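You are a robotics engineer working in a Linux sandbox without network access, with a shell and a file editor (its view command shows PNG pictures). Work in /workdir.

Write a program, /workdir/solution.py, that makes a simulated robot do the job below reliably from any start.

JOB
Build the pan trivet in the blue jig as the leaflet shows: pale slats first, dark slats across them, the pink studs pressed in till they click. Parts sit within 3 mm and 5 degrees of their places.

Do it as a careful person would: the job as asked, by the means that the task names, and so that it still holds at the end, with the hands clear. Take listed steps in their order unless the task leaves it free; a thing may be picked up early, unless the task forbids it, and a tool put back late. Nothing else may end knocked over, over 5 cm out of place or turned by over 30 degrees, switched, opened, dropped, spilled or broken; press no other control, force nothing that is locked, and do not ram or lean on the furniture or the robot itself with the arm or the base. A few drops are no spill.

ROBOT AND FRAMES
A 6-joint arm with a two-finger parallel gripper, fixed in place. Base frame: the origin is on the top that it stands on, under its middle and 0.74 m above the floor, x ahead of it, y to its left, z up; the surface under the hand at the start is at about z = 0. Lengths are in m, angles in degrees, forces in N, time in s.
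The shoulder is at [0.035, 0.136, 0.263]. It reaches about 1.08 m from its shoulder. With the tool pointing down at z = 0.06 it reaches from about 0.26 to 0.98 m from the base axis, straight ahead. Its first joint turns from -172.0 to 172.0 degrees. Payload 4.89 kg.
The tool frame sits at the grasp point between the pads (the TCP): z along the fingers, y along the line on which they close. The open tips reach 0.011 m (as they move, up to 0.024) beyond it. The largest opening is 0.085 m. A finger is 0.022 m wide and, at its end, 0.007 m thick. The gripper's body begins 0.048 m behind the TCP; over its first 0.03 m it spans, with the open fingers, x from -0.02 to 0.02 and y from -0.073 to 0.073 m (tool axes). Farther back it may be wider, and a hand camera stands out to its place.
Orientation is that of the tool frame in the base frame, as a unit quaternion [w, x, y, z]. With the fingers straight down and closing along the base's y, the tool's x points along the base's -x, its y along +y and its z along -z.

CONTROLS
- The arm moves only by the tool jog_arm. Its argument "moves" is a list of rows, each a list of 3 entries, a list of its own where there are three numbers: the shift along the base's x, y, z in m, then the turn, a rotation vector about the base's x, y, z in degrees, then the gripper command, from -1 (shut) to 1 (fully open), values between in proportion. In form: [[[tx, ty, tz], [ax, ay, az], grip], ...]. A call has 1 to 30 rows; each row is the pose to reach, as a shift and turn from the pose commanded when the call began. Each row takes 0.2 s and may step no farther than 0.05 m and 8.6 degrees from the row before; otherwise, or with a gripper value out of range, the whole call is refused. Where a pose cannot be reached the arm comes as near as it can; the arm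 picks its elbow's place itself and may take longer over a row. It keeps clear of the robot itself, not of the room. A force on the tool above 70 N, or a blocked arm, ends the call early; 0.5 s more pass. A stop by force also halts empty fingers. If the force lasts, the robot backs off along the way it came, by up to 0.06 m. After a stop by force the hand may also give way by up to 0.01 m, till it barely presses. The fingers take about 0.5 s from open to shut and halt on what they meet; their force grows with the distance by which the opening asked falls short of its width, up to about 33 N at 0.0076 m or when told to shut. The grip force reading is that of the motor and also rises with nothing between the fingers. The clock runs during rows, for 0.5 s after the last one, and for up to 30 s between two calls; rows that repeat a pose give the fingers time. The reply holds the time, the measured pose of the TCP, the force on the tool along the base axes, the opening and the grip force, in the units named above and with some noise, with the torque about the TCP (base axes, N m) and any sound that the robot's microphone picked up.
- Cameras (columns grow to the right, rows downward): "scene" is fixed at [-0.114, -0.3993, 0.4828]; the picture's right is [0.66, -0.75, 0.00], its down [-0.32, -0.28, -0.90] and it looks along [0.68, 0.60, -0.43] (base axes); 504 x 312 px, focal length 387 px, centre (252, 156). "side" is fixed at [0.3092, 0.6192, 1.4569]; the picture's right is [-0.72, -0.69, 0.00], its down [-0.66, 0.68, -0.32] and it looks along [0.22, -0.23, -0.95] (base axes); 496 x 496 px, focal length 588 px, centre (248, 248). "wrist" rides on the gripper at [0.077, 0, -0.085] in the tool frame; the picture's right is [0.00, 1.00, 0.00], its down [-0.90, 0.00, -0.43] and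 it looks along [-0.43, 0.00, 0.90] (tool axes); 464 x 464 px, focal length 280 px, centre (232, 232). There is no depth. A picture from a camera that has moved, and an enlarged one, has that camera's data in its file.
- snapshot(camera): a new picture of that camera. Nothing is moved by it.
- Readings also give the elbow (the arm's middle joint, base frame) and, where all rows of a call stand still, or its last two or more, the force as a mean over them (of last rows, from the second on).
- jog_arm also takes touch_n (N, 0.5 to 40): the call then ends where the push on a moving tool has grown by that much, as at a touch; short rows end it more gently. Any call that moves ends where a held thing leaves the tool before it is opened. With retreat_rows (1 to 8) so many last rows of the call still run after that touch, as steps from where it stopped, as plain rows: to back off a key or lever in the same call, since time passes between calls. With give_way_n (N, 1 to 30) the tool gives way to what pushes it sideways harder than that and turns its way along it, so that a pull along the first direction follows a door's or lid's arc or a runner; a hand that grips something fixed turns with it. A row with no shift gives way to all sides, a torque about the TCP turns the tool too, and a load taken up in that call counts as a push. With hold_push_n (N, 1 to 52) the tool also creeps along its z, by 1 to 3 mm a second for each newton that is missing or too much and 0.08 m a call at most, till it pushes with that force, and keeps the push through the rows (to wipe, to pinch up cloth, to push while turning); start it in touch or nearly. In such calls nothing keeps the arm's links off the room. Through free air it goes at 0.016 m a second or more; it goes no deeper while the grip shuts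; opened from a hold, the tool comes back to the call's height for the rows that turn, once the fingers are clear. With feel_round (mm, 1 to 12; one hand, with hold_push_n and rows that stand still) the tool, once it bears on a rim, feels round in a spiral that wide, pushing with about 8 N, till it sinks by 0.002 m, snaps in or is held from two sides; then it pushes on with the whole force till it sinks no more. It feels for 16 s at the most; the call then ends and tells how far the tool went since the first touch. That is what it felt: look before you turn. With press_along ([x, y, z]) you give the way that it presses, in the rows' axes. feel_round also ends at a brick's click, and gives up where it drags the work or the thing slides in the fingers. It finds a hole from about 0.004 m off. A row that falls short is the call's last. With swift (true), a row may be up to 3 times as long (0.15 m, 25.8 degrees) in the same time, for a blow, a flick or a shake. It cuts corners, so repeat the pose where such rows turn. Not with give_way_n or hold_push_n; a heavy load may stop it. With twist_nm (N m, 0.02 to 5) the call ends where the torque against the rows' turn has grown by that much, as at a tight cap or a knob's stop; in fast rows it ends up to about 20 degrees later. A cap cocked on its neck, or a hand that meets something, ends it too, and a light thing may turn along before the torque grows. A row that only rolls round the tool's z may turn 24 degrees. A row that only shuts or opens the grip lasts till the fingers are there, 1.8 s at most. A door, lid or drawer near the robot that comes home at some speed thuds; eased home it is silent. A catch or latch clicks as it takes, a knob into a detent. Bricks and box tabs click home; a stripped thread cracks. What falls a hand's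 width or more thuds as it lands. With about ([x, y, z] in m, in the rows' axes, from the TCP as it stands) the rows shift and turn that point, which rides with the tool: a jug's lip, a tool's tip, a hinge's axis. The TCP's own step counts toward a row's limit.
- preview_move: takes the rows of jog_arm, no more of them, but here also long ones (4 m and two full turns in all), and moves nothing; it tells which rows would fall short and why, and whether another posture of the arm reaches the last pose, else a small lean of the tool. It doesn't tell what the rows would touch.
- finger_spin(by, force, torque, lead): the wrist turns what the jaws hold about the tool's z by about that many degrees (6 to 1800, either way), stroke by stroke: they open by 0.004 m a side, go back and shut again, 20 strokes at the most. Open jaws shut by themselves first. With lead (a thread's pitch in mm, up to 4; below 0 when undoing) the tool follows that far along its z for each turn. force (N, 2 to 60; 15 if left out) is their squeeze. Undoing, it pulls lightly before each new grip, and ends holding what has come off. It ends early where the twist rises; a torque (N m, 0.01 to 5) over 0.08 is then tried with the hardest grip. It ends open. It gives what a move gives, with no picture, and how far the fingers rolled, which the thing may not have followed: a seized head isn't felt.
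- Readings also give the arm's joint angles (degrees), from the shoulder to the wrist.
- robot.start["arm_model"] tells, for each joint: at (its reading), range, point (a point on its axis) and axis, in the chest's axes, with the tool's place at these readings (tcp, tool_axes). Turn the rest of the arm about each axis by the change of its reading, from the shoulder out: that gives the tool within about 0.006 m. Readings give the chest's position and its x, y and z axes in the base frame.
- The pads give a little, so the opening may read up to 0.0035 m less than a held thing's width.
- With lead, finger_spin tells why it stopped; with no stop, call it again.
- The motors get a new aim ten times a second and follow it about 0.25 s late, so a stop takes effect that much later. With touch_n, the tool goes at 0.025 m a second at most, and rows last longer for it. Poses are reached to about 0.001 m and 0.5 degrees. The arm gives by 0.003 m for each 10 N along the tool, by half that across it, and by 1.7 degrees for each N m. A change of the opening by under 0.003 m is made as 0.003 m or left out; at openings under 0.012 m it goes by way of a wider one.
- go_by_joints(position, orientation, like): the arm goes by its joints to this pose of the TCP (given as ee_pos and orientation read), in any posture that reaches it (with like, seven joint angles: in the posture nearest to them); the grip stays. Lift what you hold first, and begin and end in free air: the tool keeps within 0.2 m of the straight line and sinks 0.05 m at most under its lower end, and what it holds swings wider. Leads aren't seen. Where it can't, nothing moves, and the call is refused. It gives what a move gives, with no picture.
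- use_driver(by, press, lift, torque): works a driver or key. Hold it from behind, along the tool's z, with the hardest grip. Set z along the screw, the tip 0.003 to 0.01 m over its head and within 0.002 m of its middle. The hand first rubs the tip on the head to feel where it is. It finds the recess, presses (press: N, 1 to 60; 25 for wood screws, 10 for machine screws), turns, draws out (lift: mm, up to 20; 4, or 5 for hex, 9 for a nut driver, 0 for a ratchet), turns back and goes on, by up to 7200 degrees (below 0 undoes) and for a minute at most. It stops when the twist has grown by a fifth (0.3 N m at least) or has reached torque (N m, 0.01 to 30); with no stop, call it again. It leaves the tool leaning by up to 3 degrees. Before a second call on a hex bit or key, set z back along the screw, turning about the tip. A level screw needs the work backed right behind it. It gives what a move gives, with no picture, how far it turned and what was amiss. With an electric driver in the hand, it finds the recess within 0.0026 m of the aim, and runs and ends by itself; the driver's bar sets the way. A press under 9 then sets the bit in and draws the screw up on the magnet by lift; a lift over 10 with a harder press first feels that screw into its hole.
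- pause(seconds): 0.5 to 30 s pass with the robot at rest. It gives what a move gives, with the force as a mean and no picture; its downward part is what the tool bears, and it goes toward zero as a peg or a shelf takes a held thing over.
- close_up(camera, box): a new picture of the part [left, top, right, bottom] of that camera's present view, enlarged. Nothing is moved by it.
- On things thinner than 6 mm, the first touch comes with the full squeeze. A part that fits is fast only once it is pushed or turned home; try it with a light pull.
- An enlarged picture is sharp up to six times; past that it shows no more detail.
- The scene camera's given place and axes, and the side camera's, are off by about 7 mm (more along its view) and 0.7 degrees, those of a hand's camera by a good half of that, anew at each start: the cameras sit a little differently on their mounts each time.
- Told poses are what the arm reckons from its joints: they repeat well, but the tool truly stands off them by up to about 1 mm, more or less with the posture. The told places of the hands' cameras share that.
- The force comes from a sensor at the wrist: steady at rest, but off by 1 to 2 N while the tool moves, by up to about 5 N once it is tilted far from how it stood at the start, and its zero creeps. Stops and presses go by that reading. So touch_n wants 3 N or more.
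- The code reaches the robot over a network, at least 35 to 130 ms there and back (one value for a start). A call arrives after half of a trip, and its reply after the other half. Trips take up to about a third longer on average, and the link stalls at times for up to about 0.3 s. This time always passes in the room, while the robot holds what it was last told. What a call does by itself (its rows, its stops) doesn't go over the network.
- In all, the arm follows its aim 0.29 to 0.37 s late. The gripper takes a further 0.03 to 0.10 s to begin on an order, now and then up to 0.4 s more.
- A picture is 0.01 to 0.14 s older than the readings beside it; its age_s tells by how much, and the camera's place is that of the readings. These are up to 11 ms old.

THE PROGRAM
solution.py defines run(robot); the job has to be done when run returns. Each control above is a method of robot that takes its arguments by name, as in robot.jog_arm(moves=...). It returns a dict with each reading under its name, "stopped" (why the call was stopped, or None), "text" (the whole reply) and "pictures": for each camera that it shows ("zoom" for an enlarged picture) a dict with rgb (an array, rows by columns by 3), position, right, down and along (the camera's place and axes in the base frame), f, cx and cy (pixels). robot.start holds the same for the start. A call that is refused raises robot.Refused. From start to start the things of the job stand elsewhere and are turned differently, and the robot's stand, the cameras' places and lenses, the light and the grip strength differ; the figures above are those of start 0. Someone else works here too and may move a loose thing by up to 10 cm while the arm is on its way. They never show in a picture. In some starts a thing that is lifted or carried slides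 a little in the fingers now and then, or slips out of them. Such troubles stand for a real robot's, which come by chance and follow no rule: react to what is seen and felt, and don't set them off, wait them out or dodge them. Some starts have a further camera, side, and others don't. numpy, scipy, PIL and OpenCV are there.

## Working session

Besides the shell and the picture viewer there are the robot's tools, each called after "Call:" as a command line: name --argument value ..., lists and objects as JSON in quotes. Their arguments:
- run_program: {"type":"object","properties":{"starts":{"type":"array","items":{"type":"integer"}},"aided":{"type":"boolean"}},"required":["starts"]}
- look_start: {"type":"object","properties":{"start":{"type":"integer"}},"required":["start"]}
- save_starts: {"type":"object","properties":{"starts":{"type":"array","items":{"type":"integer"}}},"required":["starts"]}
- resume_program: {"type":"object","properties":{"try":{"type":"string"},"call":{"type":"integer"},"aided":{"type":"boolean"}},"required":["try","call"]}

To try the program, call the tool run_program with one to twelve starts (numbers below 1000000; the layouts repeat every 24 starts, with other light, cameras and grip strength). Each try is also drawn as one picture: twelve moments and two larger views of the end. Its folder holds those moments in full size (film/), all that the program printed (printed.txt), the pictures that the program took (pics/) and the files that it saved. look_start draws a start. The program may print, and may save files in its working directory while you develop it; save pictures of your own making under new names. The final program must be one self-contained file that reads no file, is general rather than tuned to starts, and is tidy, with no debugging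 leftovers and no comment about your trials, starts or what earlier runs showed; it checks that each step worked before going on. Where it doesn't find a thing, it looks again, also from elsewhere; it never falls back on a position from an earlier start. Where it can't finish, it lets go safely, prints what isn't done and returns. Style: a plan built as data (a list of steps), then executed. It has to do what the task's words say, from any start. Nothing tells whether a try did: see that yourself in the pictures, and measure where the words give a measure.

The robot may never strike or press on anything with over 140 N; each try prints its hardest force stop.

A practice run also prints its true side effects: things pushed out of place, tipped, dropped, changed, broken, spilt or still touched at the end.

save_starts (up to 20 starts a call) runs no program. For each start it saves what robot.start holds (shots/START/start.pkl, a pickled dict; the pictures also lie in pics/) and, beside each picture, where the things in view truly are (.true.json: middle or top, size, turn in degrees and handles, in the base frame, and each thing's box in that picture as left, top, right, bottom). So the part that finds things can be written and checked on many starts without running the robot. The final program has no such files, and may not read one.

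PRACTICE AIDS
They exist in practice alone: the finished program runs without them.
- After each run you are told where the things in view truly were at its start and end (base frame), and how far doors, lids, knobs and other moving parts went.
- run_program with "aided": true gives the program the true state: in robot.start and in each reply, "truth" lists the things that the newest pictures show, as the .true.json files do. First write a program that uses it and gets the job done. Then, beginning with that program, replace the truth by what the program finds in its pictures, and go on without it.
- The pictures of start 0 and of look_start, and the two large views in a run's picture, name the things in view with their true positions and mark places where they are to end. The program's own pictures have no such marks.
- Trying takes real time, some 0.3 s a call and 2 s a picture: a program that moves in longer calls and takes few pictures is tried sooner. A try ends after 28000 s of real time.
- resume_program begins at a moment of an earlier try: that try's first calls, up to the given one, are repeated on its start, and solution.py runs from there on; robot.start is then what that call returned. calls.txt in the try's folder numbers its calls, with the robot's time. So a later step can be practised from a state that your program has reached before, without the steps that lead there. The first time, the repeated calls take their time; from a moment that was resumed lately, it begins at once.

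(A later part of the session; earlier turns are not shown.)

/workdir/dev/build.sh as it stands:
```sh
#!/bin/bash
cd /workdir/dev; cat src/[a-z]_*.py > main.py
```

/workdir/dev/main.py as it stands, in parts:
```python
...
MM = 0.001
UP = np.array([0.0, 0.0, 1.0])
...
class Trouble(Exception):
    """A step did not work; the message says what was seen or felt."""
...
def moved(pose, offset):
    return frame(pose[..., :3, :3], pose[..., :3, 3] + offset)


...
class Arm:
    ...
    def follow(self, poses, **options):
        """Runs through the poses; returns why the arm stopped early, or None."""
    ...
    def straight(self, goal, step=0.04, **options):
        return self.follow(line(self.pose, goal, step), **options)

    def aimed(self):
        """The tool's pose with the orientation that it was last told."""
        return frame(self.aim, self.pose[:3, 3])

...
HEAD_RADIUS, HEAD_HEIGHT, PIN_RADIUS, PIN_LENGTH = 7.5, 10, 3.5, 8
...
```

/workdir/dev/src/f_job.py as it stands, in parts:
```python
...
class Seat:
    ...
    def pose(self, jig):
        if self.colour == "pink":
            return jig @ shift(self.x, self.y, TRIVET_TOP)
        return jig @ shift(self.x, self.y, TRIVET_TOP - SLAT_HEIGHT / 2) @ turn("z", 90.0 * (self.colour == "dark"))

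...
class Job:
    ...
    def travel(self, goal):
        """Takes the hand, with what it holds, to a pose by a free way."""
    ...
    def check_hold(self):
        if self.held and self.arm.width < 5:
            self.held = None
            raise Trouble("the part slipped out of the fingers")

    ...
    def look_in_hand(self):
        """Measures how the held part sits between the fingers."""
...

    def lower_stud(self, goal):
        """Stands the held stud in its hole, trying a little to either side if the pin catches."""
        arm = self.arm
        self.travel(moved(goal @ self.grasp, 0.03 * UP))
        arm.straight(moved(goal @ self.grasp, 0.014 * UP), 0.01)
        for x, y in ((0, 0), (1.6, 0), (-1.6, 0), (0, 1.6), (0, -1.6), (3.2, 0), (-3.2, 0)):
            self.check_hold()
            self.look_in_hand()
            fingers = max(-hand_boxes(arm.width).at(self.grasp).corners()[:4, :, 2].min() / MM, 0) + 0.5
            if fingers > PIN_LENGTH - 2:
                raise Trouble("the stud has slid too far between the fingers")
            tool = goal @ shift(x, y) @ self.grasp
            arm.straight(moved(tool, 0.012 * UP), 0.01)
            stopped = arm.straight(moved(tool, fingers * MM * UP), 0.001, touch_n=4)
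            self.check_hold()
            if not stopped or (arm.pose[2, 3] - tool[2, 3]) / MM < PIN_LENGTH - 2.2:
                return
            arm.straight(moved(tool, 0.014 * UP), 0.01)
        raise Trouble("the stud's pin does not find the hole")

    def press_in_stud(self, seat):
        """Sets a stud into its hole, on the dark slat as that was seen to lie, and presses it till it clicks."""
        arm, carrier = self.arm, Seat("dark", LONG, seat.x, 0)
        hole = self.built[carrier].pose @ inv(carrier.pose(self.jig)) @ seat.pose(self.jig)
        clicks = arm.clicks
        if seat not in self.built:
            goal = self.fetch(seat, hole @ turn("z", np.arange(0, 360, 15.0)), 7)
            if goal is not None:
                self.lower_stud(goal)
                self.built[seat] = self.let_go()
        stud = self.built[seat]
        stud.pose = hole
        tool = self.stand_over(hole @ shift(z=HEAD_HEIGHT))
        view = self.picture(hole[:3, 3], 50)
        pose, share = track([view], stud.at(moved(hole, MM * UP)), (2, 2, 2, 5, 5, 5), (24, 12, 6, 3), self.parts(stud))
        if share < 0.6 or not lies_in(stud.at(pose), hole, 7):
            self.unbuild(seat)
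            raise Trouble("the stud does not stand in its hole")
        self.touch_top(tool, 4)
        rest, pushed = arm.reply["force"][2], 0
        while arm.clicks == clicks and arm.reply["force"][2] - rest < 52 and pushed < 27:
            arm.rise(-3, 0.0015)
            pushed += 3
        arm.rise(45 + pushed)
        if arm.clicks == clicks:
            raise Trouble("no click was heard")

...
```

```bash
cd /workdir && grep -n "TRUE\|TROUBLE\|lower_stud<press_in_stud<carry\|choose pink\|^STEP press" runs/017_start0/trace.txt | cut -c1-190 | head -150
```

```text
54:TROUBLE the part is not where it was call 110
128:TROUBLE the slat does not go into its seat call 242
144:STEP press in the stud at (0, 60) t526 real393 call 278
148:    choose pink open 30 lean 0/0 camup -0.0 tip [-2.  -5.5  5.3] t0.3
150:    choose pink open 30 lean 0/0 camup -0.0 tip [-2.  -5.5  5.3] t0.3
154:      TRUE-est stud (jig axes) [ 0.1  0.2 -0.3] tilt 90 toolx [ 0.  0. -1.]
159:    choose pink open 30 lean 45/45 camup -0.7 tip [1.5 0.  4.3] t0.0
161:    choose pink open 30 lean 45/45 camup -0.7 tip [1.5 0.  4.3] t0.0
165:TROUBLE the part in the hand does not look as it should call 303
170:STEP press in the stud at (0, 60) t598 real450 call 319
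174:    choose pink open 30 lean 0/0 camup -0.0 tip [-5.  -4.2 -1.2] t0.2
176:    choose pink open 30 lean 0/0 camup -0.0 tip [-5.  -4.2 -1.2] t0.3
180:      TRUE-est stud (jig axes) [0.5 0.2 1.4] tilt 88 toolx [ 0. -0. -1.] slat [1.2 0.6 0. ]
185:    choose pink open 30 lean 45/45 camup 0.7 tip [1.5 0.  4.3] t0.0
187:    choose pink open 30 lean 45/45 camup 0.7 tip [1.5 0.  4.3] t0.0
191:      TRUE-est stud (jig axes) [0.1 1.1 0.2] tilt 0 toolx [ 0.   0.7 -0.7] slat [0.3 0.4 0. ]
192:    t646 lower_stud<press_in_stud<carry_out err [-0.4  0.4  3.8] F [-0.7 -0.9 -0.6] w14.7 stopped in row 9: the force on the tool changed by as much as was aske 
194:      TRUE-est stud (jig axes) [ 0.4  0.3 -0.1] tilt 0 toolx [ 0.   0.7 -0.7] slat [0.3 0.4 0. ]
195:    t650 lower_stud<press_in_stud<carry_out err [0.3 0.1 4.8] F [-0.1 -1.1 -0.9] w14.7 stopped in row 8: the force on the tool changed by as much as was aske 
197:      TRUE-est stud (jig axes) [-0.3  0.7  0.4] tilt 0 toolx [ 0.   0.7 -0.7] slat [0.3 0.4 0. ]
198:    t655 lower_stud<press_in_stud<carry_out err [-0.4  0.5  3.8] F [-1.  -0.7 -1.4] w14.7 stopped in row 8: the force on the tool changed by as much as was aske 
200:      TRUE-est stud (jig axes) [0.5 0.6 0.1] tilt 1 toolx [ 0.   0.7 -0.7] slat [0.3 0.4 0. ]
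201:    t660 lower_stud<press_in_stud<carry_out err [-0.3 -0.3  4.9] F [-0.3 -1.4 -0.2] w14.7 stopped in row 9: the force on the tool changed by as much as was aske 
203:      TRUE-est stud (jig axes) [0.3 0.7 0.2] tilt 1 toolx [ 0.   0.7 -0.7] slat [0.3 0.4 0. ]
204:    t664 lower_stud<press_in_stud<carry_out err [0.6 0.2 5.1] F [-0.4 -1.2 -0.6] w14.7 stopped in row 7: the force on the tool changed by as much as was aske 
206:      TRUE-est stud (jig axes) [0.  0.1 0.2] tilt 1 toolx [ 0.   0.7 -0.7] slat [0.3 0.4 0. ]
207:    t669 lower_stud<press_in_stud<carry_out err [ 0.3 -0.3  5. ] F [-0.2 -1.  -0.9] w14.7 stopped in row 8: the force on the tool changed by as much as was aske 
209:      TRUE-est stud (jig axes) [0.2 0.3 0.1] tilt 1 toolx [ 0.   0.7 -0.7] slat [-0.4  1.1  0. ]
210:    t673 lower_stud<press_in_stud<carry_out err [0.5 0.4 4.9] F [-0.6 -0.7 -0.6] w14.7 stopped in row 7: the force on the tool changed by as much as was aske 
211:TROUBLE the stud's pin does not find the hole call 371
216:STEP press in the stud at (0, 60) t700 real554 call 387
219:    choose pink open 30 lean 45/45 camup 0.7 tip [1.5 0.  4.3] t0.0
221:    choose pink open 30 lean 45/45 camup 0.7 tip [1.5 0.  4.3] t0.0
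225:      TRUE-est stud (jig axes) [-0.4  0.5 -0.3] tilt 0 toolx [-0.   0.7 -0.7] slat [-0.4  1.1  0. ]
226:    t724 lower_stud<press_in_stud<carry_out err [-0.3 -0.1  0.2] F [-0.7 -0.8 -1.5] w14.7  
231:STEP press in the stud at (40, 60) t741 real594 call 411
234:    choose pink open 30 lean 45/45 camup -0.7 tip [1.5 0.  4.3] t0.0
236:    choose pink open 30 lean 45/45 camup -0.7 tip [1.5 0.  4.3] t0.0
240:      TRUE-est stud (jig axes) [0.7 0.8 2.1] tilt 1 toolx [-0.7  0.2 -0.7] slat [-1.4  0.2  0. ]
241:    t765 lower_stud<press_in_stud<carry_out err [ 1.9  0.  -0.5] F [-1.8 -2.4 -0.3] w14.4  
246:STEP press in the stud at (-40, 60) t783 real638 call 435
249:    choose pink open 30 lean 45/45 camup -0.7 tip [1.5 0.  4.3] t0.0
251:    choose pink open 30 lean 45/45 camup -0.7 tip [1.5 0.  4.3] t0.0
255:      TRUE-est stud (jig axes) [0.1 0.3 1.5] tilt 2 toolx [-0.7  0.2 -0.7] slat [1.2 0.6 0. ]
256:    t807 lower_stud<press_in_stud<carry_out err [ 0.2 -0.2  3.3] F [-1.4 -2.7 -0.5] w14.4 stopped in row 9: the force on the tool changed by as much as was aske 
258:      TRUE-est stud (jig axes) [0.1 0.7 0.2] tilt 2 toolx [-0.7  0.2 -0.7] slat [0.5 1.3 0. ]
259:    t812 lower_stud<press_in_stud<carry_out err [ 0.2 -0.   0.3] F [-1.2 -2.4 -0.5] w14.7  
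264:STEP press in the stud at (0, -60) t829 real683 call 462
267:    choose pink open 30 lean 45/45 camup 0.7 tip [1.5 0.  4.3] t0.0
269:    choose pink open 30 lean 45/45 camup 0.7 tip [1.5 0.  4.3] t0.0
273:      TRUE-est stud (jig axes) [ 0.2 -1.   0.6] tilt 1 toolx [ 0.   0.7 -0.7] slat [0.3 0.4 0. ]
274:    t851 lower_stud<press_in_stud<carry_out err [0.3 0.1 3.7] F [ 0.1 -1.1 -0.7] w14.4 stopped in row 9: the force on the tool changed by as much as was aske 
276:      TRUE-est stud (jig axes) [ 0.2 -0.7  0.2] tilt 1 toolx [ 0.   0.7 -0.7] slat [0.3 0.4 0. ]
277:    t855 lower_stud<press_in_stud<carry_out err [ 0.3 -0.4  4. ] F [ 0.  -1.3 -0.4] w14.4 stopped in row 7: the force on the tool changed by as much as was aske 
279:      TRUE-est stud (jig axes) [-0.3 -1.   0.5] tilt 0 toolx [ 0.   0.7 -0.7] slat [0.3 0.4 0. ]
280:    t860 lower_stud<press_in_stud<carry_out err [0.  0.1 0.2] F [ 0.7 -1.6 -1.5] w14.7  
285:STEP press in the stud at (40, -60) t876 real729 call 493
289:    choose pink open 30 lean 0/0 camup 0.0 tip [-2.  0.  3.] t0.4
291:    choose pink open 30 lean 0/0 camup -0.0 tip [-2.  0.  3.] t0.4
295:      TRUE-est stud (jig axes) [1.4 2.  2. ] tilt 90 toolx [-0.  0. -1.]
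300:    choose pink open 30 lean 38/52 camup 0.6 tip [0.5 0.  5.2] t0.0
302:    choose pink open 30 lean 38/52 camup -0.6 tip [0.5 0.  5.2] t0.0
304:    choose pink open 30 lean 38/52 camup -0.6 tip [0.5 0.  5.2] t0.0
308:      TRUE-est stud (jig axes) [0.4 0.5 1.2] tilt 0 toolx [-0.  -0.8 -0.6] slat [-0.7  0.9  0. ]
309:    t930 lower_stud<press_in_stud<carry_out err [-0.  -0.8  4. ] F [0.1 2.  1.3] w14.1 stopped in row 8: the force on the tool changed by as much as was aske 
311:      TRUE-est stud (jig axes) [-0.3  0.4  1. ] tilt 0 toolx [-0.  -0.8 -0.6] slat [-0.7  0.9  0. ]
312:    t935 lower_stud<press_in_stud<carry_out err [-0.  -0.1  4.1] F [-0.3  2.4  1.5] w14.1 stopped in row 9: the force on the tool changed by as much as was aske 
314:      TRUE-est stud (jig axes) [0.5 0.7 1.4] tilt 1 toolx [-0.  -0.8 -0.6] slat [-0.7  0.9  0. ]
315:    t940 lower_stud<press_in_stud<carry_out err [0.1 0.5 4. ] F [-0.1  1.9  1.2] w14.1 stopped in row 8: the force on the tool changed by as much as was aske 
317:      TRUE-est stud (jig axes) [-0.1  1.1  1.2] tilt 1 toolx [-0.  -0.8 -0.6] slat [-0.7  0.9  0. ]
318:    t945 lower_stud<press_in_stud<carry_out err [ 0.7 -0.   0.2] F [-0.3  2.1  0.2] w14.7  
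323:STEP press in the stud at (-40, -60) t961 real801 call 545
327:    choose pink open 30 lean 0/0 camup -0.0 tip [-2.  0.  3.] t0.8
329:    choose pink open 30 lean 0/0 camup -0.0 tip [-2. -0.  3.] t0.8
333:      TRUE-est stud (jig axes) [1.7 0.8 1.1] tilt 90 toolx [ 0. -0. -1.]
338:    choose pink open 30 lean 45/45 camup -0.7 tip [1.5 0.  4.3] t0.0
340:    choose pink open 30 lean 45/45 camup -0.7 tip [1.5 0.  4.3] t0.0
344:      TRUE-est stud (jig axes) [-0.   0.8  0.3] tilt 1 toolx [ 0.   0.7 -0.7] slat [1.2 0.6 0. ]
345:    t1008 lower_stud<press_in_stud<carry_out err [0.4 0.1 2.6] F [-0.7 -1.1 -1.9] w14.7 stopped in row 8: the force on the tool changed by as much as was aske 
347:      TRUE-est stud (jig axes) [ 0.3  0.8 -0.8] tilt 1 toolx [ 0.   0.7 -0.7] slat [0.5 1.3 0. ]
348:    t1012 lower_stud<press_in_stud<carry_out err [-0.  -0.2  2.6] F [-0.1 -0.9 -1. ] w14.7 stopped in row 7: the force on the tool changed by as much as was aske 
350:      TRUE-est stud (jig axes) [-0.6  0.9  0.5] tilt 1 toolx [ 0.   0.7 -0.7] slat [1.2 0.6 0. ]
351:    t1017 lower_stud<press_in_stud<carry_out err [-0.2  0.3  2.9] F [-0.2 -0.8 -1.6] w14.7 stopped in row 8: the force on the tool changed by as much as was aske 
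353:      TRUE-est stud (jig axes) [-0.2  1.3 -0.1] tilt 0 toolx [ 0.   0.7 -0.7] slat [0.5 1.3 0. ]
354:    t1022 lower_stud<press_in_stud<carry_out err [-0.1  0.7  2.8] F [ 0.2 -0.9 -1.4] w14.7 stopped in row 9: the force on the tool changed by as much as was aske 
356:      TRUE-est stud (jig axes) [ 0.4  0.9 -0.6] tilt 0 toolx [ 0.   0.7 -0.7] slat [0.5 1.3 0. ]
357:    t1026 lower_stud<press_in_stud<carry_out err [0.6 0.1 3.8] F [-0.2 -1.1 -1.2] w14.7 stopped in row 7: the force on the tool changed by as much as was aske 
359:      TRUE-est stud (jig axes) [ 0.4  0.7 -0.1] tilt 1 toolx [ 0.   0.7 -0.7] slat [0.5 1.3 0. ]
360:    t1031 lower_stud<press_in_stud<carry_out err [-0.1 -0.3  3.6] F [-0.2 -0.7 -1.4] w14.7 stopped in row 8: the force on the tool changed by as much as was aske 
362:      TRUE-est stud (jig axes) [-0.1  0.8 -0.2] tilt 0 toolx [ 0.   0.7 -0.7] slat [-0.2  0.6  0. ]
363:    t1036 lower_stud<press_in_stud<carry_out err [0.3 0.3 3.4] F [-0.3 -0.9 -1.1] w14.7 stopped in row 8: the force on the tool changed by as much as was aske 
364:TROUBLE the stud's pin does not find the hole call 597
369:STEP press in the stud at (-40, -60) t1067 real894 call 614
372:    choose pink open 30 lean 45/45 camup -0.7 tip [1.5 0.  4.3] t0.0
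374:    choose pink open 30 lean 45/45 camup -0.7 tip [1.5 0.  4.3] t0.0
378:      TRUE-est stud (jig axes) [0.3 0.7 1. ] tilt 1 toolx [ 0.   0.7 -0.7] slat [-0.2  0.6  0. ]
379:    t1094 lower_stud<press_in_stud<carry_out err [ 0.8 -0.   3. ] F [-0.4 -1.3 -1.7] w14.7 stopped in row 10: the force on the tool changed by as much as was ask 
381:      TRUE-est stud (jig axes) [0.1 1.2 0.4] tilt 0 toolx [ 0.   0.7 -0.7] slat [-0.2  0.6  0. ]
382:    t1099 lower_stud<press_in_stud<carry_out err [ 0.2 -0.   3.9] F [ 0.  -0.7 -1.2] w14.7 stopped in row 8: the force on the tool changed by as much as was aske 
384:      TRUE-est stud (jig axes) [0.3 1.  0.1] tilt 0 toolx [ 0.   0.7 -0.7] slat [-0.2  0.6  0. ]
385:    t1103 lower_stud<press_in_stud<carry_out err [-0.1 -0.1  3.7] F [-0.8 -0.5 -1.9] w14.7 stopped in row 7: the force on the tool changed by as much as was aske 
387:      TRUE-est stud (jig axes) [ 0.1  0.6 -0.2] tilt 0 toolx [ 0.   0.7 -0.7] slat [0.5 1.3 0. ]
388:    t1108 lower_stud<press_in_stud<carry_out err [-0.3 -1.2  3.9] F [-0.7  0.2  0.6] w14.7 stopped in row 8: the force on the tool changed by as much as was aske 
390:      TRUE-est stud (jig axes) [-0.   1.  -0.8] tilt 1 toolx [-0.   0.7 -0.7] slat [0.5 1.3 0. ]
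391:    t1112 lower_stud<press_in_stud<carry_out err [ 0.3 -0.1  3.6] F [ 0.  -1.2 -1.3] w14.7 stopped in row 8: the force on the tool changed by as much as was aske 
393:      TRUE-est stud (jig axes) [ 0.2  0.6 -0.1] tilt 0 toolx [-0.   0.7 -0.7] slat [0.5 1.3 0. ]
394:    t1117 lower_stud<press_in_stud<carry_out err [ 0.  -0.   3.6] F [ 0.  -0.9 -1.3] w14.7 stopped in row 8: the force on the tool changed by as much as was aske 
396:      TRUE-est stud (jig axes) [ 0.2  0.8 -0.5] tilt 0 toolx [-0.   0.7 -0.7] slat [0.5 1.3 0. ]
397:    t1122 lower_stud<press_in_stud<carry_out err [0.1 0.6 3.7] F [-0.6 -1.  -1.7] w14.7 stopped in row 9: the force on the tool changed by as much as was aske 
398:TROUBLE the stud's pin does not find the hole call 652
403:STEP press in the stud at (-40, -60) t1153 real970 call 669
406:    choose pink open 30 lean 45/45 camup -0.7 tip [1.5 0.  4.3] t0.0
408:    choose pink open 30 lean 45/45 camup -0.7 tip [1.5 0.  4.3] t0.0
412:      TRUE-est stud (jig axes) [ 0.1  0.7 -0. ] tilt 0 toolx [ 0.   0.7 -0.7] slat [0.5 1.3 0. ]
413:    t1180 lower_stud<press_in_stud<carry_out err [-0.1 -0.3 -0.1] F [-0.5 -1.  -2.1] w14.7  
```

```bash
cd /workdir && python3 - <<'E'
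import re
p='dev/src/f_job.py'; s=open(p).read()
a=s.index('    def lower_stud(self, goal):'); b=s.index('    def press_in_stud')
s=s[:a]+'''    def lower_stud(self, goal):
        """Stands the held stud in its hole, feeling for it with the pin."""
        arm = self.arm
        self.travel(moved(goal @ self.grasp, 0.03 * UP))
        arm.straight(moved(goal @ self.grasp, 0.014 * UP), 0.01)
        for _ in range(3):
            self.check_hold()
            self.look_in_hand()
            tool = goal @ self.grasp
            arm.straight(moved(tool, 0.011 * UP), 0.01)
            arm.follow(arm.aimed()[None], hold_push_n=8, feel_round=3, press_along=[0, 0, -1])
            print((arm.pose - tool)[:3, 3] @ goal[:3, :3] / MM, arm.reply["text"])
            self.check_hold()
            if (arm.pose[2, 3] - tool[2, 3]) / MM < PIN_LENGTH - 2.8:
                self.look_in_hand()
                return
            arm.straight(moved(tool, 0.014 * UP), 0.01)
        raise Trouble("the stud's pin does not find the hole")

'''+s[b:]
open(p,'w').write(s)
E
dev/build.sh
cat > solution.py <<'E'
import sys; sys.path.insert(0,'/workdir/dev')
import hooks
hooks.RESUME=('017_start22',212)
from hooks import run
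E
sed -n 208,216p runs/017_start22/calls.txt | cut -c1-200
```

```text
208 417.9 s jog_arm
209 421.8 s jog_arm
210 421.9 s snapshot
211 425.8 s jog_arm
212 426.0 s snapshot
213 429.0 s jog_arm
214 429.2 s close_up
215 432.9 s jog_arm
216 433.0 s close_up
```

Call:
resume_program --try "017_start22" --call 212 --aided true

```text
start 22: the program ran to its end; ended at 919 s after 254 calls; force stops 0; side effects: none; picture: runs/018_start22/film.png
truly, at the start (base frame, m): long pale slat middle [0.538, -0.003, 0.011], turned 41.0 degrees; short pale slat middle [0.439, -0.041, 0.011], turned 45.0 degrees; long pale slat middle [0.447, 0.06, 0.011], turned 43.0 degrees; long pale slat middle [0.395, 0.073, 0.011], turned 46.0 degrees; short pale slat middle [0.374, 0.17, 0.011], turned -130.0 degrees; short dark slat middle [0.702, -0.302, 0.011], turned 36.0 degrees; long dark slat middle [0.782, -0.315, 0.011], turned 47.0 degrees; long dark slat middle [0.832, -0.336, 0.011], turned 38.0 degrees; short dark slat middle [0.827, -0.41, 0.011], turned 45.0 degrees; long dark slat middle [0.917, -0.378, 0.011], turned 43.0 degrees; silicone stud middle [0.164, 0.099, 0.008], turned 91.0 degrees; silicone stud middle [0.505, 0.035, 0.008], turned 15.0 degrees; silicone stud middle [0.53, -0.349, 0.008], turned 177.0 degrees; silicone stud middle [0.637, -0.024, 0.008], turned 174.0 degrees; silicone stud middle [0.704, -0.442, 0.013], turned -45.0 degrees; silicone stud middle [0.92, -0.457, 0.008], turned -40.0 degrees
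truly, at the end (base frame, m): long pale slat middle [0.59, -0.188, 0.023], turned -45.0 degrees; short pale slat middle [0.646, -0.131, 0.023], turned -45.0 degrees; long pale slat middle [0.618, -0.159, 0.023], turned -45.0 degrees; long pale slat middle [0.562, -0.216, 0.023], turned -45.0 degrees; short pale slat middle [0.533, -0.244, 0.023], turned 135.0 degrees; short dark slat middle [0.647, -0.244, 0.023], turned 45.0 degrees; long dark slat middle [0.59, -0.188, 0.023], turned 45.0 degrees; long dark slat middle [0.618, -0.216, 0.023], turned 45.0 degrees; short dark slat middle [0.534, -0.131, 0.023], turned 45.0 degrees; long dark slat middle [0.562, -0.159, 0.023], turned 45.0 degrees; silicone stud middle [0.164, 0.099, 0.008], turned 91.0 degrees; silicone stud middle [0.604, -0.117, 0.035], turned 126.0 degrees; silicone stud middle [0.66, -0.174, 0.035], turned -130.0 degrees; silicone stud middle [0.632, -0.145, 0.035], turned 127.0 degrees; silicone stud middle [0.547, -0.23, 0.035], turned -79.0 degrees; silicone stud middle [0.576, -0.259, 0.035], turned -144.0 degrees
nk and bears again, or is held from two sides; the commanded pose is now the measured one
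[-1.4  1.7  3.4] time_s: 640.3
ee_pos: [0.5951, -0.1028, 0.0586]
orientation: [0.334, 0.474, 0.792, -0.19]
force: [0.5, 2.4, 2.3]
mean force: [-1.68, 0.69, 8.95]
ft_torque: [0.04, -0.03, -0.02]
gripper_width: 0.015
grip_force: 33.4
joint angles: [-11.3, 45.1, 0.0, 127.9, 206.4, 122.4, 40.4]
elbow: [0.356, -0.0519, 0.5632]
joints allow a turn about the tool's z of: [130.0, -210.0]
the tool went since the first touch: [-0.001, -0.0018, 0.0]
chest position: [-0.0001, -0.0001, 0.2631]
chest axes: [[1.0, -0.0001, 0.0], [0.0001, 1.0, 0.0], [0.0, 0.0, 1.0]]
stopped in row 2: it sank and bears again, or is held from two sides; the commanded pose is now the measured one
[ 3.5 -1.3 -1. ] time_s: 683.2
ee_pos: [0.5466, -0.2296, 0.061]
orientation: [-0.002, 0.964, 0.264, 0.014]
force: [-0.3, 0.1, 1.0]
mean force: [-0.54, 0.31, 6.84]
ft_torque: [0.03, -0.04, 0.04]
gripper_width: 0.015
grip_force: 32.7
joint angles: [-40.3, 29.3, 0.0, 118.6, 148.6, 88.6, 109.1]
elbow: [0.2229, -0.1291, 0.6341]
joints allow a turn about the tool's z of: [60.0, -280.0]
the tool went since the first touch: [-0.0037, 0.0, -0.0069]
chest position: [-0.0001, -0.0001, 0.2631]
chest axes: [[1.0, 0.0, 0.0], [0.0, 1.0, 0.0], [0.0, 0.0, 1.0]]
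stopped in row 2: it sank and bears again, or is held from two sides; the commanded pose is now the measured one
[ 1.9 -4.6  1.8] time_s: 733.5
ee_pos: [0.5602, -0.2702, 0.0572]
orientation: [-0.134, 0.846, 0.348, 0.381]
force: [2.1, 0.8, 0.0]
mean force: [-0.82, 3.13, 6.13]
ft_torque: [-0.14, -0.03, -0.07]
gripper_width: 0.0153
grip_force: 32.2
joint angles: [-61.2, 37.4, 0.0, 118.1, 141.6, 43.9, 68.2]
elbow: [0.1901, -0.223, 0.6008]
joints allow a turn about the tool's z of: [100.0, -240.0]
the tool went since the first touch: [-0.0043, 0.0014, -0.005]
chest position: [-0.0001, -0.0001, 0.2631]
chest axes: [[1.0, 0.0, 0.0], [0.0, 1.0, 0.0], [0.0, 0.0, 1.0]]
stopped in row 2: it sank and bears again, or is held from two sides; the commanded pose is now the measured one
press in the stud at (-40, -60): no part for it can be taken
press in the stud at (-40, -60): no part for it can be taken
press in the stud at (-40, -60): no part for it can be taken
press in the stud at (-40, -60): no part for it can be taken
press in the stud at (-40, -60): no part for it can be taken
press in the stud at (-40, -60): no part for it can be taken
not done: press in the stud at (-40, -60)
```

```bash
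cd /workdir && grep -a "^\[\|went since\|mean force\|stopped in" runs/018_start22/printed.txt | cut -c1-160; cut -c1-200 runs/018_start22/trace.txt | head -100
```

```text
[-3.  -0.2  2.4] time_s: 459.8
mean force: [-1.99, 0.47, 9.68]
the tool went since the first touch: [-0.0005, -0.0027, -0.0044]
stopped in row 2: it sank and bears again, or is held from two sides; the commanded pose is now the measured one
[-1.8 -0.3  2.8] time_s: 523.6
mean force: [-0.64, 0.54, 9.46]
the tool went since the first touch: [-0.0001, -0.0013, -0.0049]
stopped in row 2: it sank and bears again, or is held from two sides; the commanded pose is now the measured one
[ 1.9  0.1 -0.3] time_s: 570.2
mean force: [0.45, 1.67, 5.62]
the tool went since the first touch: [-0.0013, -0.0009, -0.0006]
stopped in row 2: it sank and bears again, or is held from two sides; the commanded pose is now the measured one
[-1.4  1.7  3.4] time_s: 640.3
mean force: [-1.68, 0.69, 8.95]
the tool went since the first touch: [-0.001, -0.0018, 0.0]
stopped in row 2: it sank and bears again, or is held from two sides; the commanded pose is now the measured one
[ 3.5 -1.3 -1. ] time_s: 683.2
mean force: [-0.54, 0.31, 6.84]
the tool went since the first touch: [-0.0037, 0.0, -0.0069]
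stopped in row 2: it sank and bears again, or is held from two sides; the commanded pose is now the measured one
[ 1.9 -4.6  1.8] time_s: 733.5
mean force: [-0.82, 3.13, 6.13]
the tool went since the first touch: [-0.0043, 0.0014, -0.005]
stopped in row 2: it sank and bears again, or is held from two sides; the commanded pose is now the measured one
STEP press in the stud at (0, 60) t426 real321 call 212
    track 0 settle_stud<examine<fetch pink 0 d [-0.  0. -0.  0. -0. -0.] q0.97 at [-84.2 147.3   7.5]
    examined 0 ('pink', 0) [ -84.2  147.3    7.5 -104.6  -37.3 -104.6] z [ 1.  0. -0.] True
    choose pink open 30 lean 30/60 camup 0.5 tip [-0.8  0.   6. ] t0.0
    track 1 take<fetch<press_in_stud pink 0 d [-0.   0.2  0.4 -0.1  0.1 -0. ] q0.91 at [-83.7 147.4   7.5]
    choose pink open 30 lean 30/60 camup 0.5 tip [-0.8  0.   6. ] t0.0
    t436 take<fetch<press_in_stud err [0.4 0.2 0.9] F [-0.4 -0.6 -0.2] w29.9  
    t438 grip<take<fetch err [ 0.1  0.1 -0.7] F [-0.4 -0.6  0.9] w13.9  
    track 2 look_in_hand<lower_stud<press_in_stud pink 0 d [-0.1 -0.3 -0.2  0.1 -2.  -0. ] q0.68 at [ 0.2 60.5 48.4]
      TRUE-est stud (jig axes) [-0.2  0.3 -0.3] tilt 0 toolx [ 0.6 -0.6 -0.5] slat [-0.2 -0.   0. ]
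    t460 lower_stud<press_in_stud<carry_out err [-0.5 -2.8 -8.2] F [-0.9  1.6  3. ] w15.0 stopped in row 2: it sank and bears again, or is held from two sides;  
    track 3 look_in_hand<lower_stud<press_in_stud pink 0 d [-11.2   0.3   1.9  -0.2   2.4   0.1] q0.40 at [ 9.2 48.8 39.1]
TROUBLE the part in the hand does not look as it should call 226
STEP find the loose parts t460 real366 call 226
    t470 put_down<empty_hand<survey err [0.3 0.1 1.1] F [ 0.4  0.9 -0.8] w15.0  
    t471 grip<let_go<put_down err [0.  0.1 0. ] F [ 0.3  0.8 -0.8] w24.5  
    parts [4, 5, 6, 7, 8] pi0(200,17,7)0 pi0(261,-99,17)0 pi0(74,-155,7)0 pi0(-218,95,7)0 pi0(422,43,7)0 pi0(-503,-100,7)0
STEP press in the stud at (0, 60) t492 real393 call 242
    track 9 settle_stud<examine<fetch pink 0 d [-0.1 -0.   0.   0.  -0.  -0. ] q0.99 at [197.   17.4   7.4]
    examined 9 ('pink', 0) [197.   17.4   7.4 110.6 -29.3 110.6] z [ 1.  0. -0.] True
    choose pink open 30 lean 38/52 camup 0.6 tip [0.5 0.  5.2] t0.0
    track 10 take<fetch<press_in_stud pink 0 d [-0.2 -0.3  0.4  0.2 -0.   0. ] q1.00 at [197.5  17.5   7.2]
    choose pink open 30 lean 38/52 camup 0.6 tip [0.5 0.  5.2] t0.0
    t504 take<fetch<press_in_stud err [ 0.1 -0.1  0.7] F [ 0.3  0.5 -1.4] w30.3  
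    t505 grip<take<fetch err [ 0.   0.  -0.2] F [ 0.4  0.5 -1.4] w13.9  
    track 11 look_in_hand<lower_stud<press_in_stud pink 0 d [-1.3 -0.1  0.   0.  -1.2 -0. ] q0.88 at [ 0.7 59.6 48.4]
      TRUE-est stud (jig axes) [-0.7  1.3  0.7] tilt 0 toolx [ 0.6 -0.6 -0.6] slat [-0.2 -1.5  0. ]
    t524 lower_stud<press_in_stud<carry_out err [ 0.  -1.6 -7.5] F [-1.   0.3  3.7] w15.0 stopped in row 2: it sank and bears again, or is held from two sides;  
    track 12 look_in_hand<lower_stud<press_in_stud pink 0 d [-2.5 -0.1  0.1  0.3  1.4 -0.1] q0.56 at [ 4.4 58.  37.7]
      TRUE-est stud (jig axes) [-3.   2.8  0.4] tilt 0 toolx [ 0.6 -0.5 -0.6] slat [0.5 0.7 0. ]
    t525 grip<let_go<press_in_stud err [ 0.   0.1 -0.1] F [-0.5  0.1  2.2] w23.5  
    track 13 press_in_stud<carry_out<run pink 0 d [ 1.1  1.   2.  -3.   0.3  0.2] q1.00 at [ 1.  61.1 37. ]
    t535 touch_top<press_in_stud<carry_out err [ 0.4 -0.4  9.3] F [ 0.  -0.1  0.9] w0.0 stopped in row 12: the force on the tool changed by as much as was ask 
    t540 rise<press_in_stud<carry_out err [-0.2  0.   1.9] F [-5.4  2.4 19.7] w0.0   snap
STEP press in the stud at (40, 60) t541 real452 call 266
    track 14 settle_stud<examine<fetch pink 0 d [ 0.1  0.   0.   0.  -0.1  0. ] q0.99 at [  70.6 -158.2    7.6]
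    examined 14 ('pink', 0) [  70.6 -158.2    7.6 -102.8  -39.6 -102.7] z [ 1.  0. -0.] True
    choose pink open 30 lean 45/45 camup -0.7 tip [1.5 0.  4.3] t0.0
    track 15 take<fetch<press_in_stud pink 0 d [-0.7 -0.2 -0.4 -0.2  0.2  0. ] q1.00 at [  70.2 -158.3    6.9]
    choose pink open 30 lean 45/45 camup -0.7 tip [1.5 0.  4.3] t0.0
    t551 take<fetch<press_in_stud err [-0.2 -0.2 -0.1] F [-0.3 -0.4  0. ] w29.9  
    t553 grip<take<fetch err [0. 0. 0.] F [-0.3 -0.7  0. ] w14.3  
    track 16 look_in_hand<lower_stud<press_in_stud pink 0 d [ 0.3  0.3 -3.6 -0.2 -3.2  0.1] q0.87 at [41.7 60.4 43.7]
      TRUE-est stud (jig axes) [ 0.1 -0.3  3.3] tilt 1 toolx [-0.   0.7 -0.7] slat [-0.8 -0.5  0. ]
    t570 lower_stud<press_in_stud<carry_out err [ -1.1  -1.5 -11.2] F [1.1 1.9 0.9] w15.0 stopped in row 2: it sank and bears again, or is held from two sides;  
    track 17 look_in_hand<lower_stud<press_in_stud pink 0 d [ 0.5  0.   1.7 -0.3 -0.4  0.1] q0.83 at [39.9 57.8 35.6]
      TRUE-est stud (jig axes) [-0.2  0.2  1.4] tilt 3 toolx [-0.   0.8 -0.7] slat [-1.5 -1.2  0. ]
    t572 grip<let_go<press_in_stud err [0.1 0.1 0. ] F [ 0.8  1.8 -0.7] w23.5  
    track 18 press_in_stud<carry_out<run pink 0 d [-0.7 -0.9  1.3 -0.9 -0.1 -1.1] q0.98 at [39.6 59.  36.3]
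    t580 touch_top<press_in_stud<carry_out err [0.3 0.1 9.2] F [-0.2  0.1  0.5] w0.0 stopped in row 12: the force on the tool changed by as much as was ask 
    t587 rise<press_in_stud<carry_out err [ 0.4 -0.3  2.3] F [-7.   2.9 25.7] w0.0   snap
STEP press in the stud at (-40, 60) t588 real509 call 291
    track 19 settle_stud<examine<fetch pink 0 d [-0.1  0.   0.  -0.  -0.3 -0. ] q1.00 at [-216.9   96.8    7.5]
    examined 19 ('pink', 0) [-216.9   96.8    7.5   47.   -81.1   46.7] z [ 1.  0. -0.] True
    choose None pink [-216.9   96.8    7.5]
    choose pink open 30 lean 0/0 camup -0.0 tip [-2. -0.  3.] t0.4
    track 20 take<restage<fetch pink 0 d [-0.2  0.3  0.5  0.3  0.   0. ] q1.00 at [-217.4   96.5    7.2]
    choose pink open 30 lean 0/0 camup 0.0 tip [-2.  0.  3.] t0.3
    t599 take<restage<fetch err [ 0.6 -0.6  0.3] F [-0.2  0.2  0. ] w29.9  
    t600 grip<take<restage err [ 0.   0.  -0.1] F [-0.2  0.   0. ] w14.3  
    track 21 look_in_hand<put_down<restage pink 0 d [-1.6 -0.9  1.6 -0.1  0.7  0. ] q0.96 at [-197.5   59.9   45.3]
      TRUE-est stud (jig axes) [-1.   1.7  1.7] tilt 90 toolx [-0.  0. -1.]
    t609 put_down<restage<fetch err [-0.1  0.3  0.3] F [0.  0.3 0.2] w14.3  
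    t611 grip<let_go<put_down err [ 0.   0.  -0.1] F [-0.1 -0.1  0.3] w23.1  
    track 22 settle_stud<examine<fetch pink 0 d [ 0.1  0.   0.   0.  -0.1 -0. ] q1.00 at [-201.7   61.2    7.6]
    examined 22 ('pink', 0) [-201.7   61.2    7.6   91.   -52.2   90.9] z [ 1.  0. -0.] True
    choose pink open 30 lean 45/45 camup 0.7 tip [1.5 0.  4.3] t0.0
    track 23 take<fetch<press_in_stud pink 0 d [-0.2 -0.4  0.2  0.1 -0.1 -0. ] q1.00 at [-201.2   61.3    7.4]
    choose pink open 30 lean 45/45 camup 0.7 tip [1.5 0.  4.3] t0.0
    t620 take<fetch<press_in_stud err [-1.1  0.2 -0.9] F [ 0.4  1.6 -1.4] w29.9  
    t622 grip<take<fetch err [ 0.9 -0.5  0.6] F [ 0.5  1.2 -0.1] w13.9  
    track 24 look_in_hand<lower_stud<press_in_stud pink 0 d [-0.3  1.  -0.2  0.4 -0.3 -0.1] q0.84 at [-40.   59.2  47.7]
      TRUE-est stud (jig axes) [-0.3 -0.5 -0.7] tilt 1 toolx [ 0.7 -0.2 -0.7] slat [-0.1 -0.9  0. ]
    t640 lower_stud<press_in_stud<carry_out err [-0.7 -2.1 -7.6] F [0.5 2.4 2.3] w15.0 stopped in row 2: it sank and bears again, or is held from two sides;  
    track 25 look_in_hand<lower_stud<press_in_stud pink 0 d [ 1.3 -0.3  0.1 -0.1 -2.4  0. ] q0.71 at [-40.7  58.6  37.5]
      TRUE-est stud (jig axes) [ 1.1 -0.5 -0.5] tilt 2 toolx [ 0.7 -0.2 -0.7] slat [-0.1 -2.3  0. ]
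    t642 grip<let_go<press_in_stud err [0.  0.2 0.2] F [-0.8  0.9  2.2] w23.5  
    track 26 press_in_stud<carry_out<run pink 0 d [-0.2 -1.1  1.4 -0.1 -1.3  0.1] q0.97 at [-40.6  59.2  36.4]
    t651 touch_top<press_in_stud<carry_out err [-0.1  0.1  9.4] F [-0.3 -0.2  0.7] w0.0 stopped in row 12: the force on the tool changed by as much as was ask 
    t656 rise<press_in_stud<carry_out err [0.1 0.2 2.2] F [-5.5  2.3 21.1] w0.0   snap
STEP press in the stud at (0, -60) t657 real582 call 329
    track 27 settle_stud<examine<fetch pink 0 d [-0.1  0.1  0.5  0.   0.   0.1] q1.00 at [ 260.3 -100.3   12.6]
    examined 27 ('pink', 0) [ 260.3 -100.3   12.6   -0.    -0.  -175.5] z [0. 0. 1.] True
    choose pink open 30 lean 0/0 camup 0.0 tip [0. 0. 2.] t0.1
    track 28 take<fetch<press_in_stud pink 0 d [ 0.2 -0.2 -0.1  0.1  0.1  0.5] q1.00 at [ 260.2 -100.    12.5]
    choose pink open 30 lean 0/0 camup -0.0 tip [0. 0. 2.] t0.1
    t667 take<fetch<press_in_stud err [ 0.1  0.  -0.3] F [-0.4 -0.4  0. ] w29.9  
    t668 grip<take<fetch err [0.  0.1 0.1] F [-0.5 -0.2  0.4] w14.3  
    track 29 look_in_hand<lower_stud<press_in_stud pink 0 d [ 2.3  0.2 -2.6 -0.  -1.6  0. ] q0.93 at [  0.8 -62.2  44.6]
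      TRUE-est stud (jig axes) [0.8 1.4 2.4] tilt 1 toolx [ 0.  0. -1.] slat [-0.9 -0.8  0. ]
    t683 lower_stud<press_in_stud<carry_out err [ -3.2  -0.1 -11.6] F [-0.3  0.1  1. ] w15.0 stopped in row 2: it sank and bears again, or is held from two sides;  
    track 30 look_in_hand<lower_stud<press_in_stud pink 0 d [-1.3  0.   2.2  0.   0.4  0. ] q0.79 at [ -0.9 -61.8  35.3]
      TRUE-est stud (jig axes) [ 0.4  0.3 -0.2] tilt 0 toolx [ 0.  0. -1.] slat [-1.6 -1.5  0. ]
    t685 grip<let_go<press_in_stud err [ 0.1 -0.1 -0.1] F [-0.1 -0.1  0.1] w24.5  
    track 31 press_in_stud<carry_out<run pink 0 d [-1.5 -1.1  1.9 -2.   0.4  1. ] q1.00 at [ -0.8 -61.   36.9]
    t693 touch_top<press_in_stud<carry_out err [ 0.7 -0.5  9.3] F [-0.6  0.1  1. ] w0.0 stopped in row 12: the force on the tool changed by as much as was ask 
    t697 rise<press_in_stud<carry_out err [-0.1  0.2  1.9] F [-3.4  3.9 21.2] w0.0   snap
STEP press in the stud at (40, -60) t699 real628 call 353
    track 32 settle_stud<examine<fetch pink 0 d [ 0.   0.   0.  -0.1 -0.1 -0. ] q0.98 at [424.1  42.1   7.6]
    examined 32 ('pink', 0) [424.1  42.1   7.6   4.  -90.    4. ] z [ 1. -0. -0.] True
```

```bash
cd /workdir && cat dev/show.py && python3 dev/show.py 3 1 018_start22:2,3,16,17,29,30 && sed -n '100,140p' runs/018_start22/trace.txt | cut -c1-200
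```

```text
import sys; sys.path.insert(0,'/workdir/dev')
from off1 import *
from off5 import draw,sheet
def load2(run):
    L,V,eye=load(run); S=pickle.load(open(f'/workdir/runs/{run}/state.pkl','rb')); eye.mount,eye.tint=S['mount'],S['tint']
    for i,v in enumerate(V): v.screen(Boxes(*S['tall'])); v.idx=i
    return L,V,eye,S
def pic(L,V,i,last=True):
    im=L[i]['pic']['rgb'].copy(); F=L[i]['fits']
    if L[i]['tag'].startswith('picture<exam'): F=F[-1:]
    for c,s,P0,P,q,w in F:
        if len(F)<3: draw(V[i],Part(c,s,P0),im,(0,0,255))
        draw(V[i],Part(c,s,P),im)
    cv2.putText(im,f"{i} {L[i]['tag'][8:]} "+(' %.2f'%F[-1][4] if F else ''),(5,20),0,0.55,(255,255,0),1,cv2.LINE_AA); return im
if __name__=='__main__':
    ims=[]
    for a in sys.argv[3:]:
        run,idx=a.split(':'); L,V,eye,S=load2(run)
        ims+=[pic(L,V,int(i)) for i in idx.split(',')]
    sheet(ims,int(sys.argv[1]),float(sys.argv[2]))
    examined 32 ('pink', 0) [424.1  42.1   7.6   4.  -90.    4. ] z [ 1. -0. -0.] True
    choose pink open 30 lean 45/45 camup -0.7 tip [1.5 0.  4.3] t0.0
    track 33 take<fetch<press_in_stud pink 0 d [ 0.   0.3 -0.2  0.1  0.1  0. ] q0.97 at [424.3  42.4   7.6]
    choose pink open 30 lean 45/45 camup -0.7 tip [1.5 0.  4.3] t0.0
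    t713 take<fetch<press_in_stud err [-0.2  0.2 -0.1] F [-0.4  0.8  1.3] w29.9  
    t714 grip<take<fetch err [ 0.1  0.1 -0.1] F [-0.3  0.9  1.6] w14.3  
    track 34 look_in_hand<lower_stud<press_in_stud pink 0 d [ 0.4  0.3 -0.7 -0.5 -1.8  0.1] q0.90 at [ 43.  -60.7  48.1]
      TRUE-est stud (jig axes) [-0.4 -0.1  0.9] tilt 1 toolx [ 0.   0.7 -0.7] slat [-0.8 -0.5  0. ]
    t734 lower_stud<press_in_stud<carry_out err [-4.6  1.5 -8.8] F [2.1 0.8 0. ] w15.3 stopped in row 2: it sank and bears again, or is held from two sides;  
    track 35 look_in_hand<lower_stud<press_in_stud pink 0 d [-0.   0.3 -0.1  0.5 -0.4 -0.2] q0.76 at [ 38.6 -61.8  36. ]
      TRUE-est stud (jig axes) [0.4 0.4 1.1] tilt 3 toolx [ 0.   0.7 -0.7] slat [-2.2 -2.   0. ]
    t735 grip<let_go<press_in_stud err [ 0.   0.  -0.1] F [ 0.7  1.4 -1. ] w24.8  
    track 36 press_in_stud<carry_out<run pink 0 d [-2.  -0.5  1.9 -2.7  0.1  1.6] q1.00 at [ 40.1 -60.7  36.8]
    t744 touch_top<press_in_stud<carry_out err [ 0.4 -0.1  9.4] F [-0.4 -0.3  1. ] w0.0 stopped in row 12: the force on the tool changed by as much as was ask 
    t750 rise<press_in_stud<carry_out err [-0.1  0.   2. ] F [-5.1  2.8 26.6] w0.0   snap
STEP press in the stud at (-40, -60) t752 real692 call 378
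    track 37 settle_stud<examine<fetch pink 0 d [ 0. -0.  0. -0. -0.  0.] q0.99 at [-505.1  -99.3    7.6]
    examined 37 ('pink', 0) [-505.1  -99.3    7.6  101.3  -41.3  101.2] z [ 1.  0. -0.] True
    choose None pink [-505.1  -99.3    7.6]
    choose None pink [-505.1  -99.3    7.6]
TROUBLE no part for it can be taken call 380
STEP find the loose parts t757 real697 call 380
    parts [38, 39, 40, 41, 42] pi0(-503,-100,7)0
STEP press in the stud at (-40, -60) t774 real709 call 391
    track 43 settle_stud<examine<fetch pink 0 d [ 0.1 -0.   0.  -0.1 -0.   0. ] q0.99 at [-505.1  -99.3    7.6]
    examined 43 ('pink', 0) [-505.1  -99.3    7.6  101.2  -41.3  101.2] z [ 1.  0. -0.] True
    choose None pink [-505.1  -99.3    7.6]
    choose None pink [-505.1  -99.3    7.6]
TROUBLE no part for it can be taken call 394
STEP find the loose parts t783 real716 call 394
    parts [44, 45, 46, 47, 48] pi0(-503,-101,7)0
STEP press in the stud at (-40, -60) t801 real730 call 405
    track 49 settle_stud<examine<fetch pink 0 d [ 0.1 -0.  -0.  -0.  -0.1  0. ] q0.99 at [-505.   -99.     7.6]
    examined 49 ('pink', 0) [-505.   -99.     7.6  101.4  -41.3  101.2] z [ 1.  0. -0.] True
    choose None pink [-505.   -99.     7.6]
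    choose None pink [-505.   -99.     7.6]
TROUBLE no part for it can be taken call 408
STEP find the loose parts t810 real737 call 408
    parts [50, 51, 52, 53, 54] pi0(-503,-100,7)0
STEP press in the stud at (-40, -60) t827 real751 call 419
    track 55 settle_stud<examine<fetch pink 0 d [ 0. -0.  0.  0. -0.  0.] q0.99 at [-505.1  -99.3    7.5]
```

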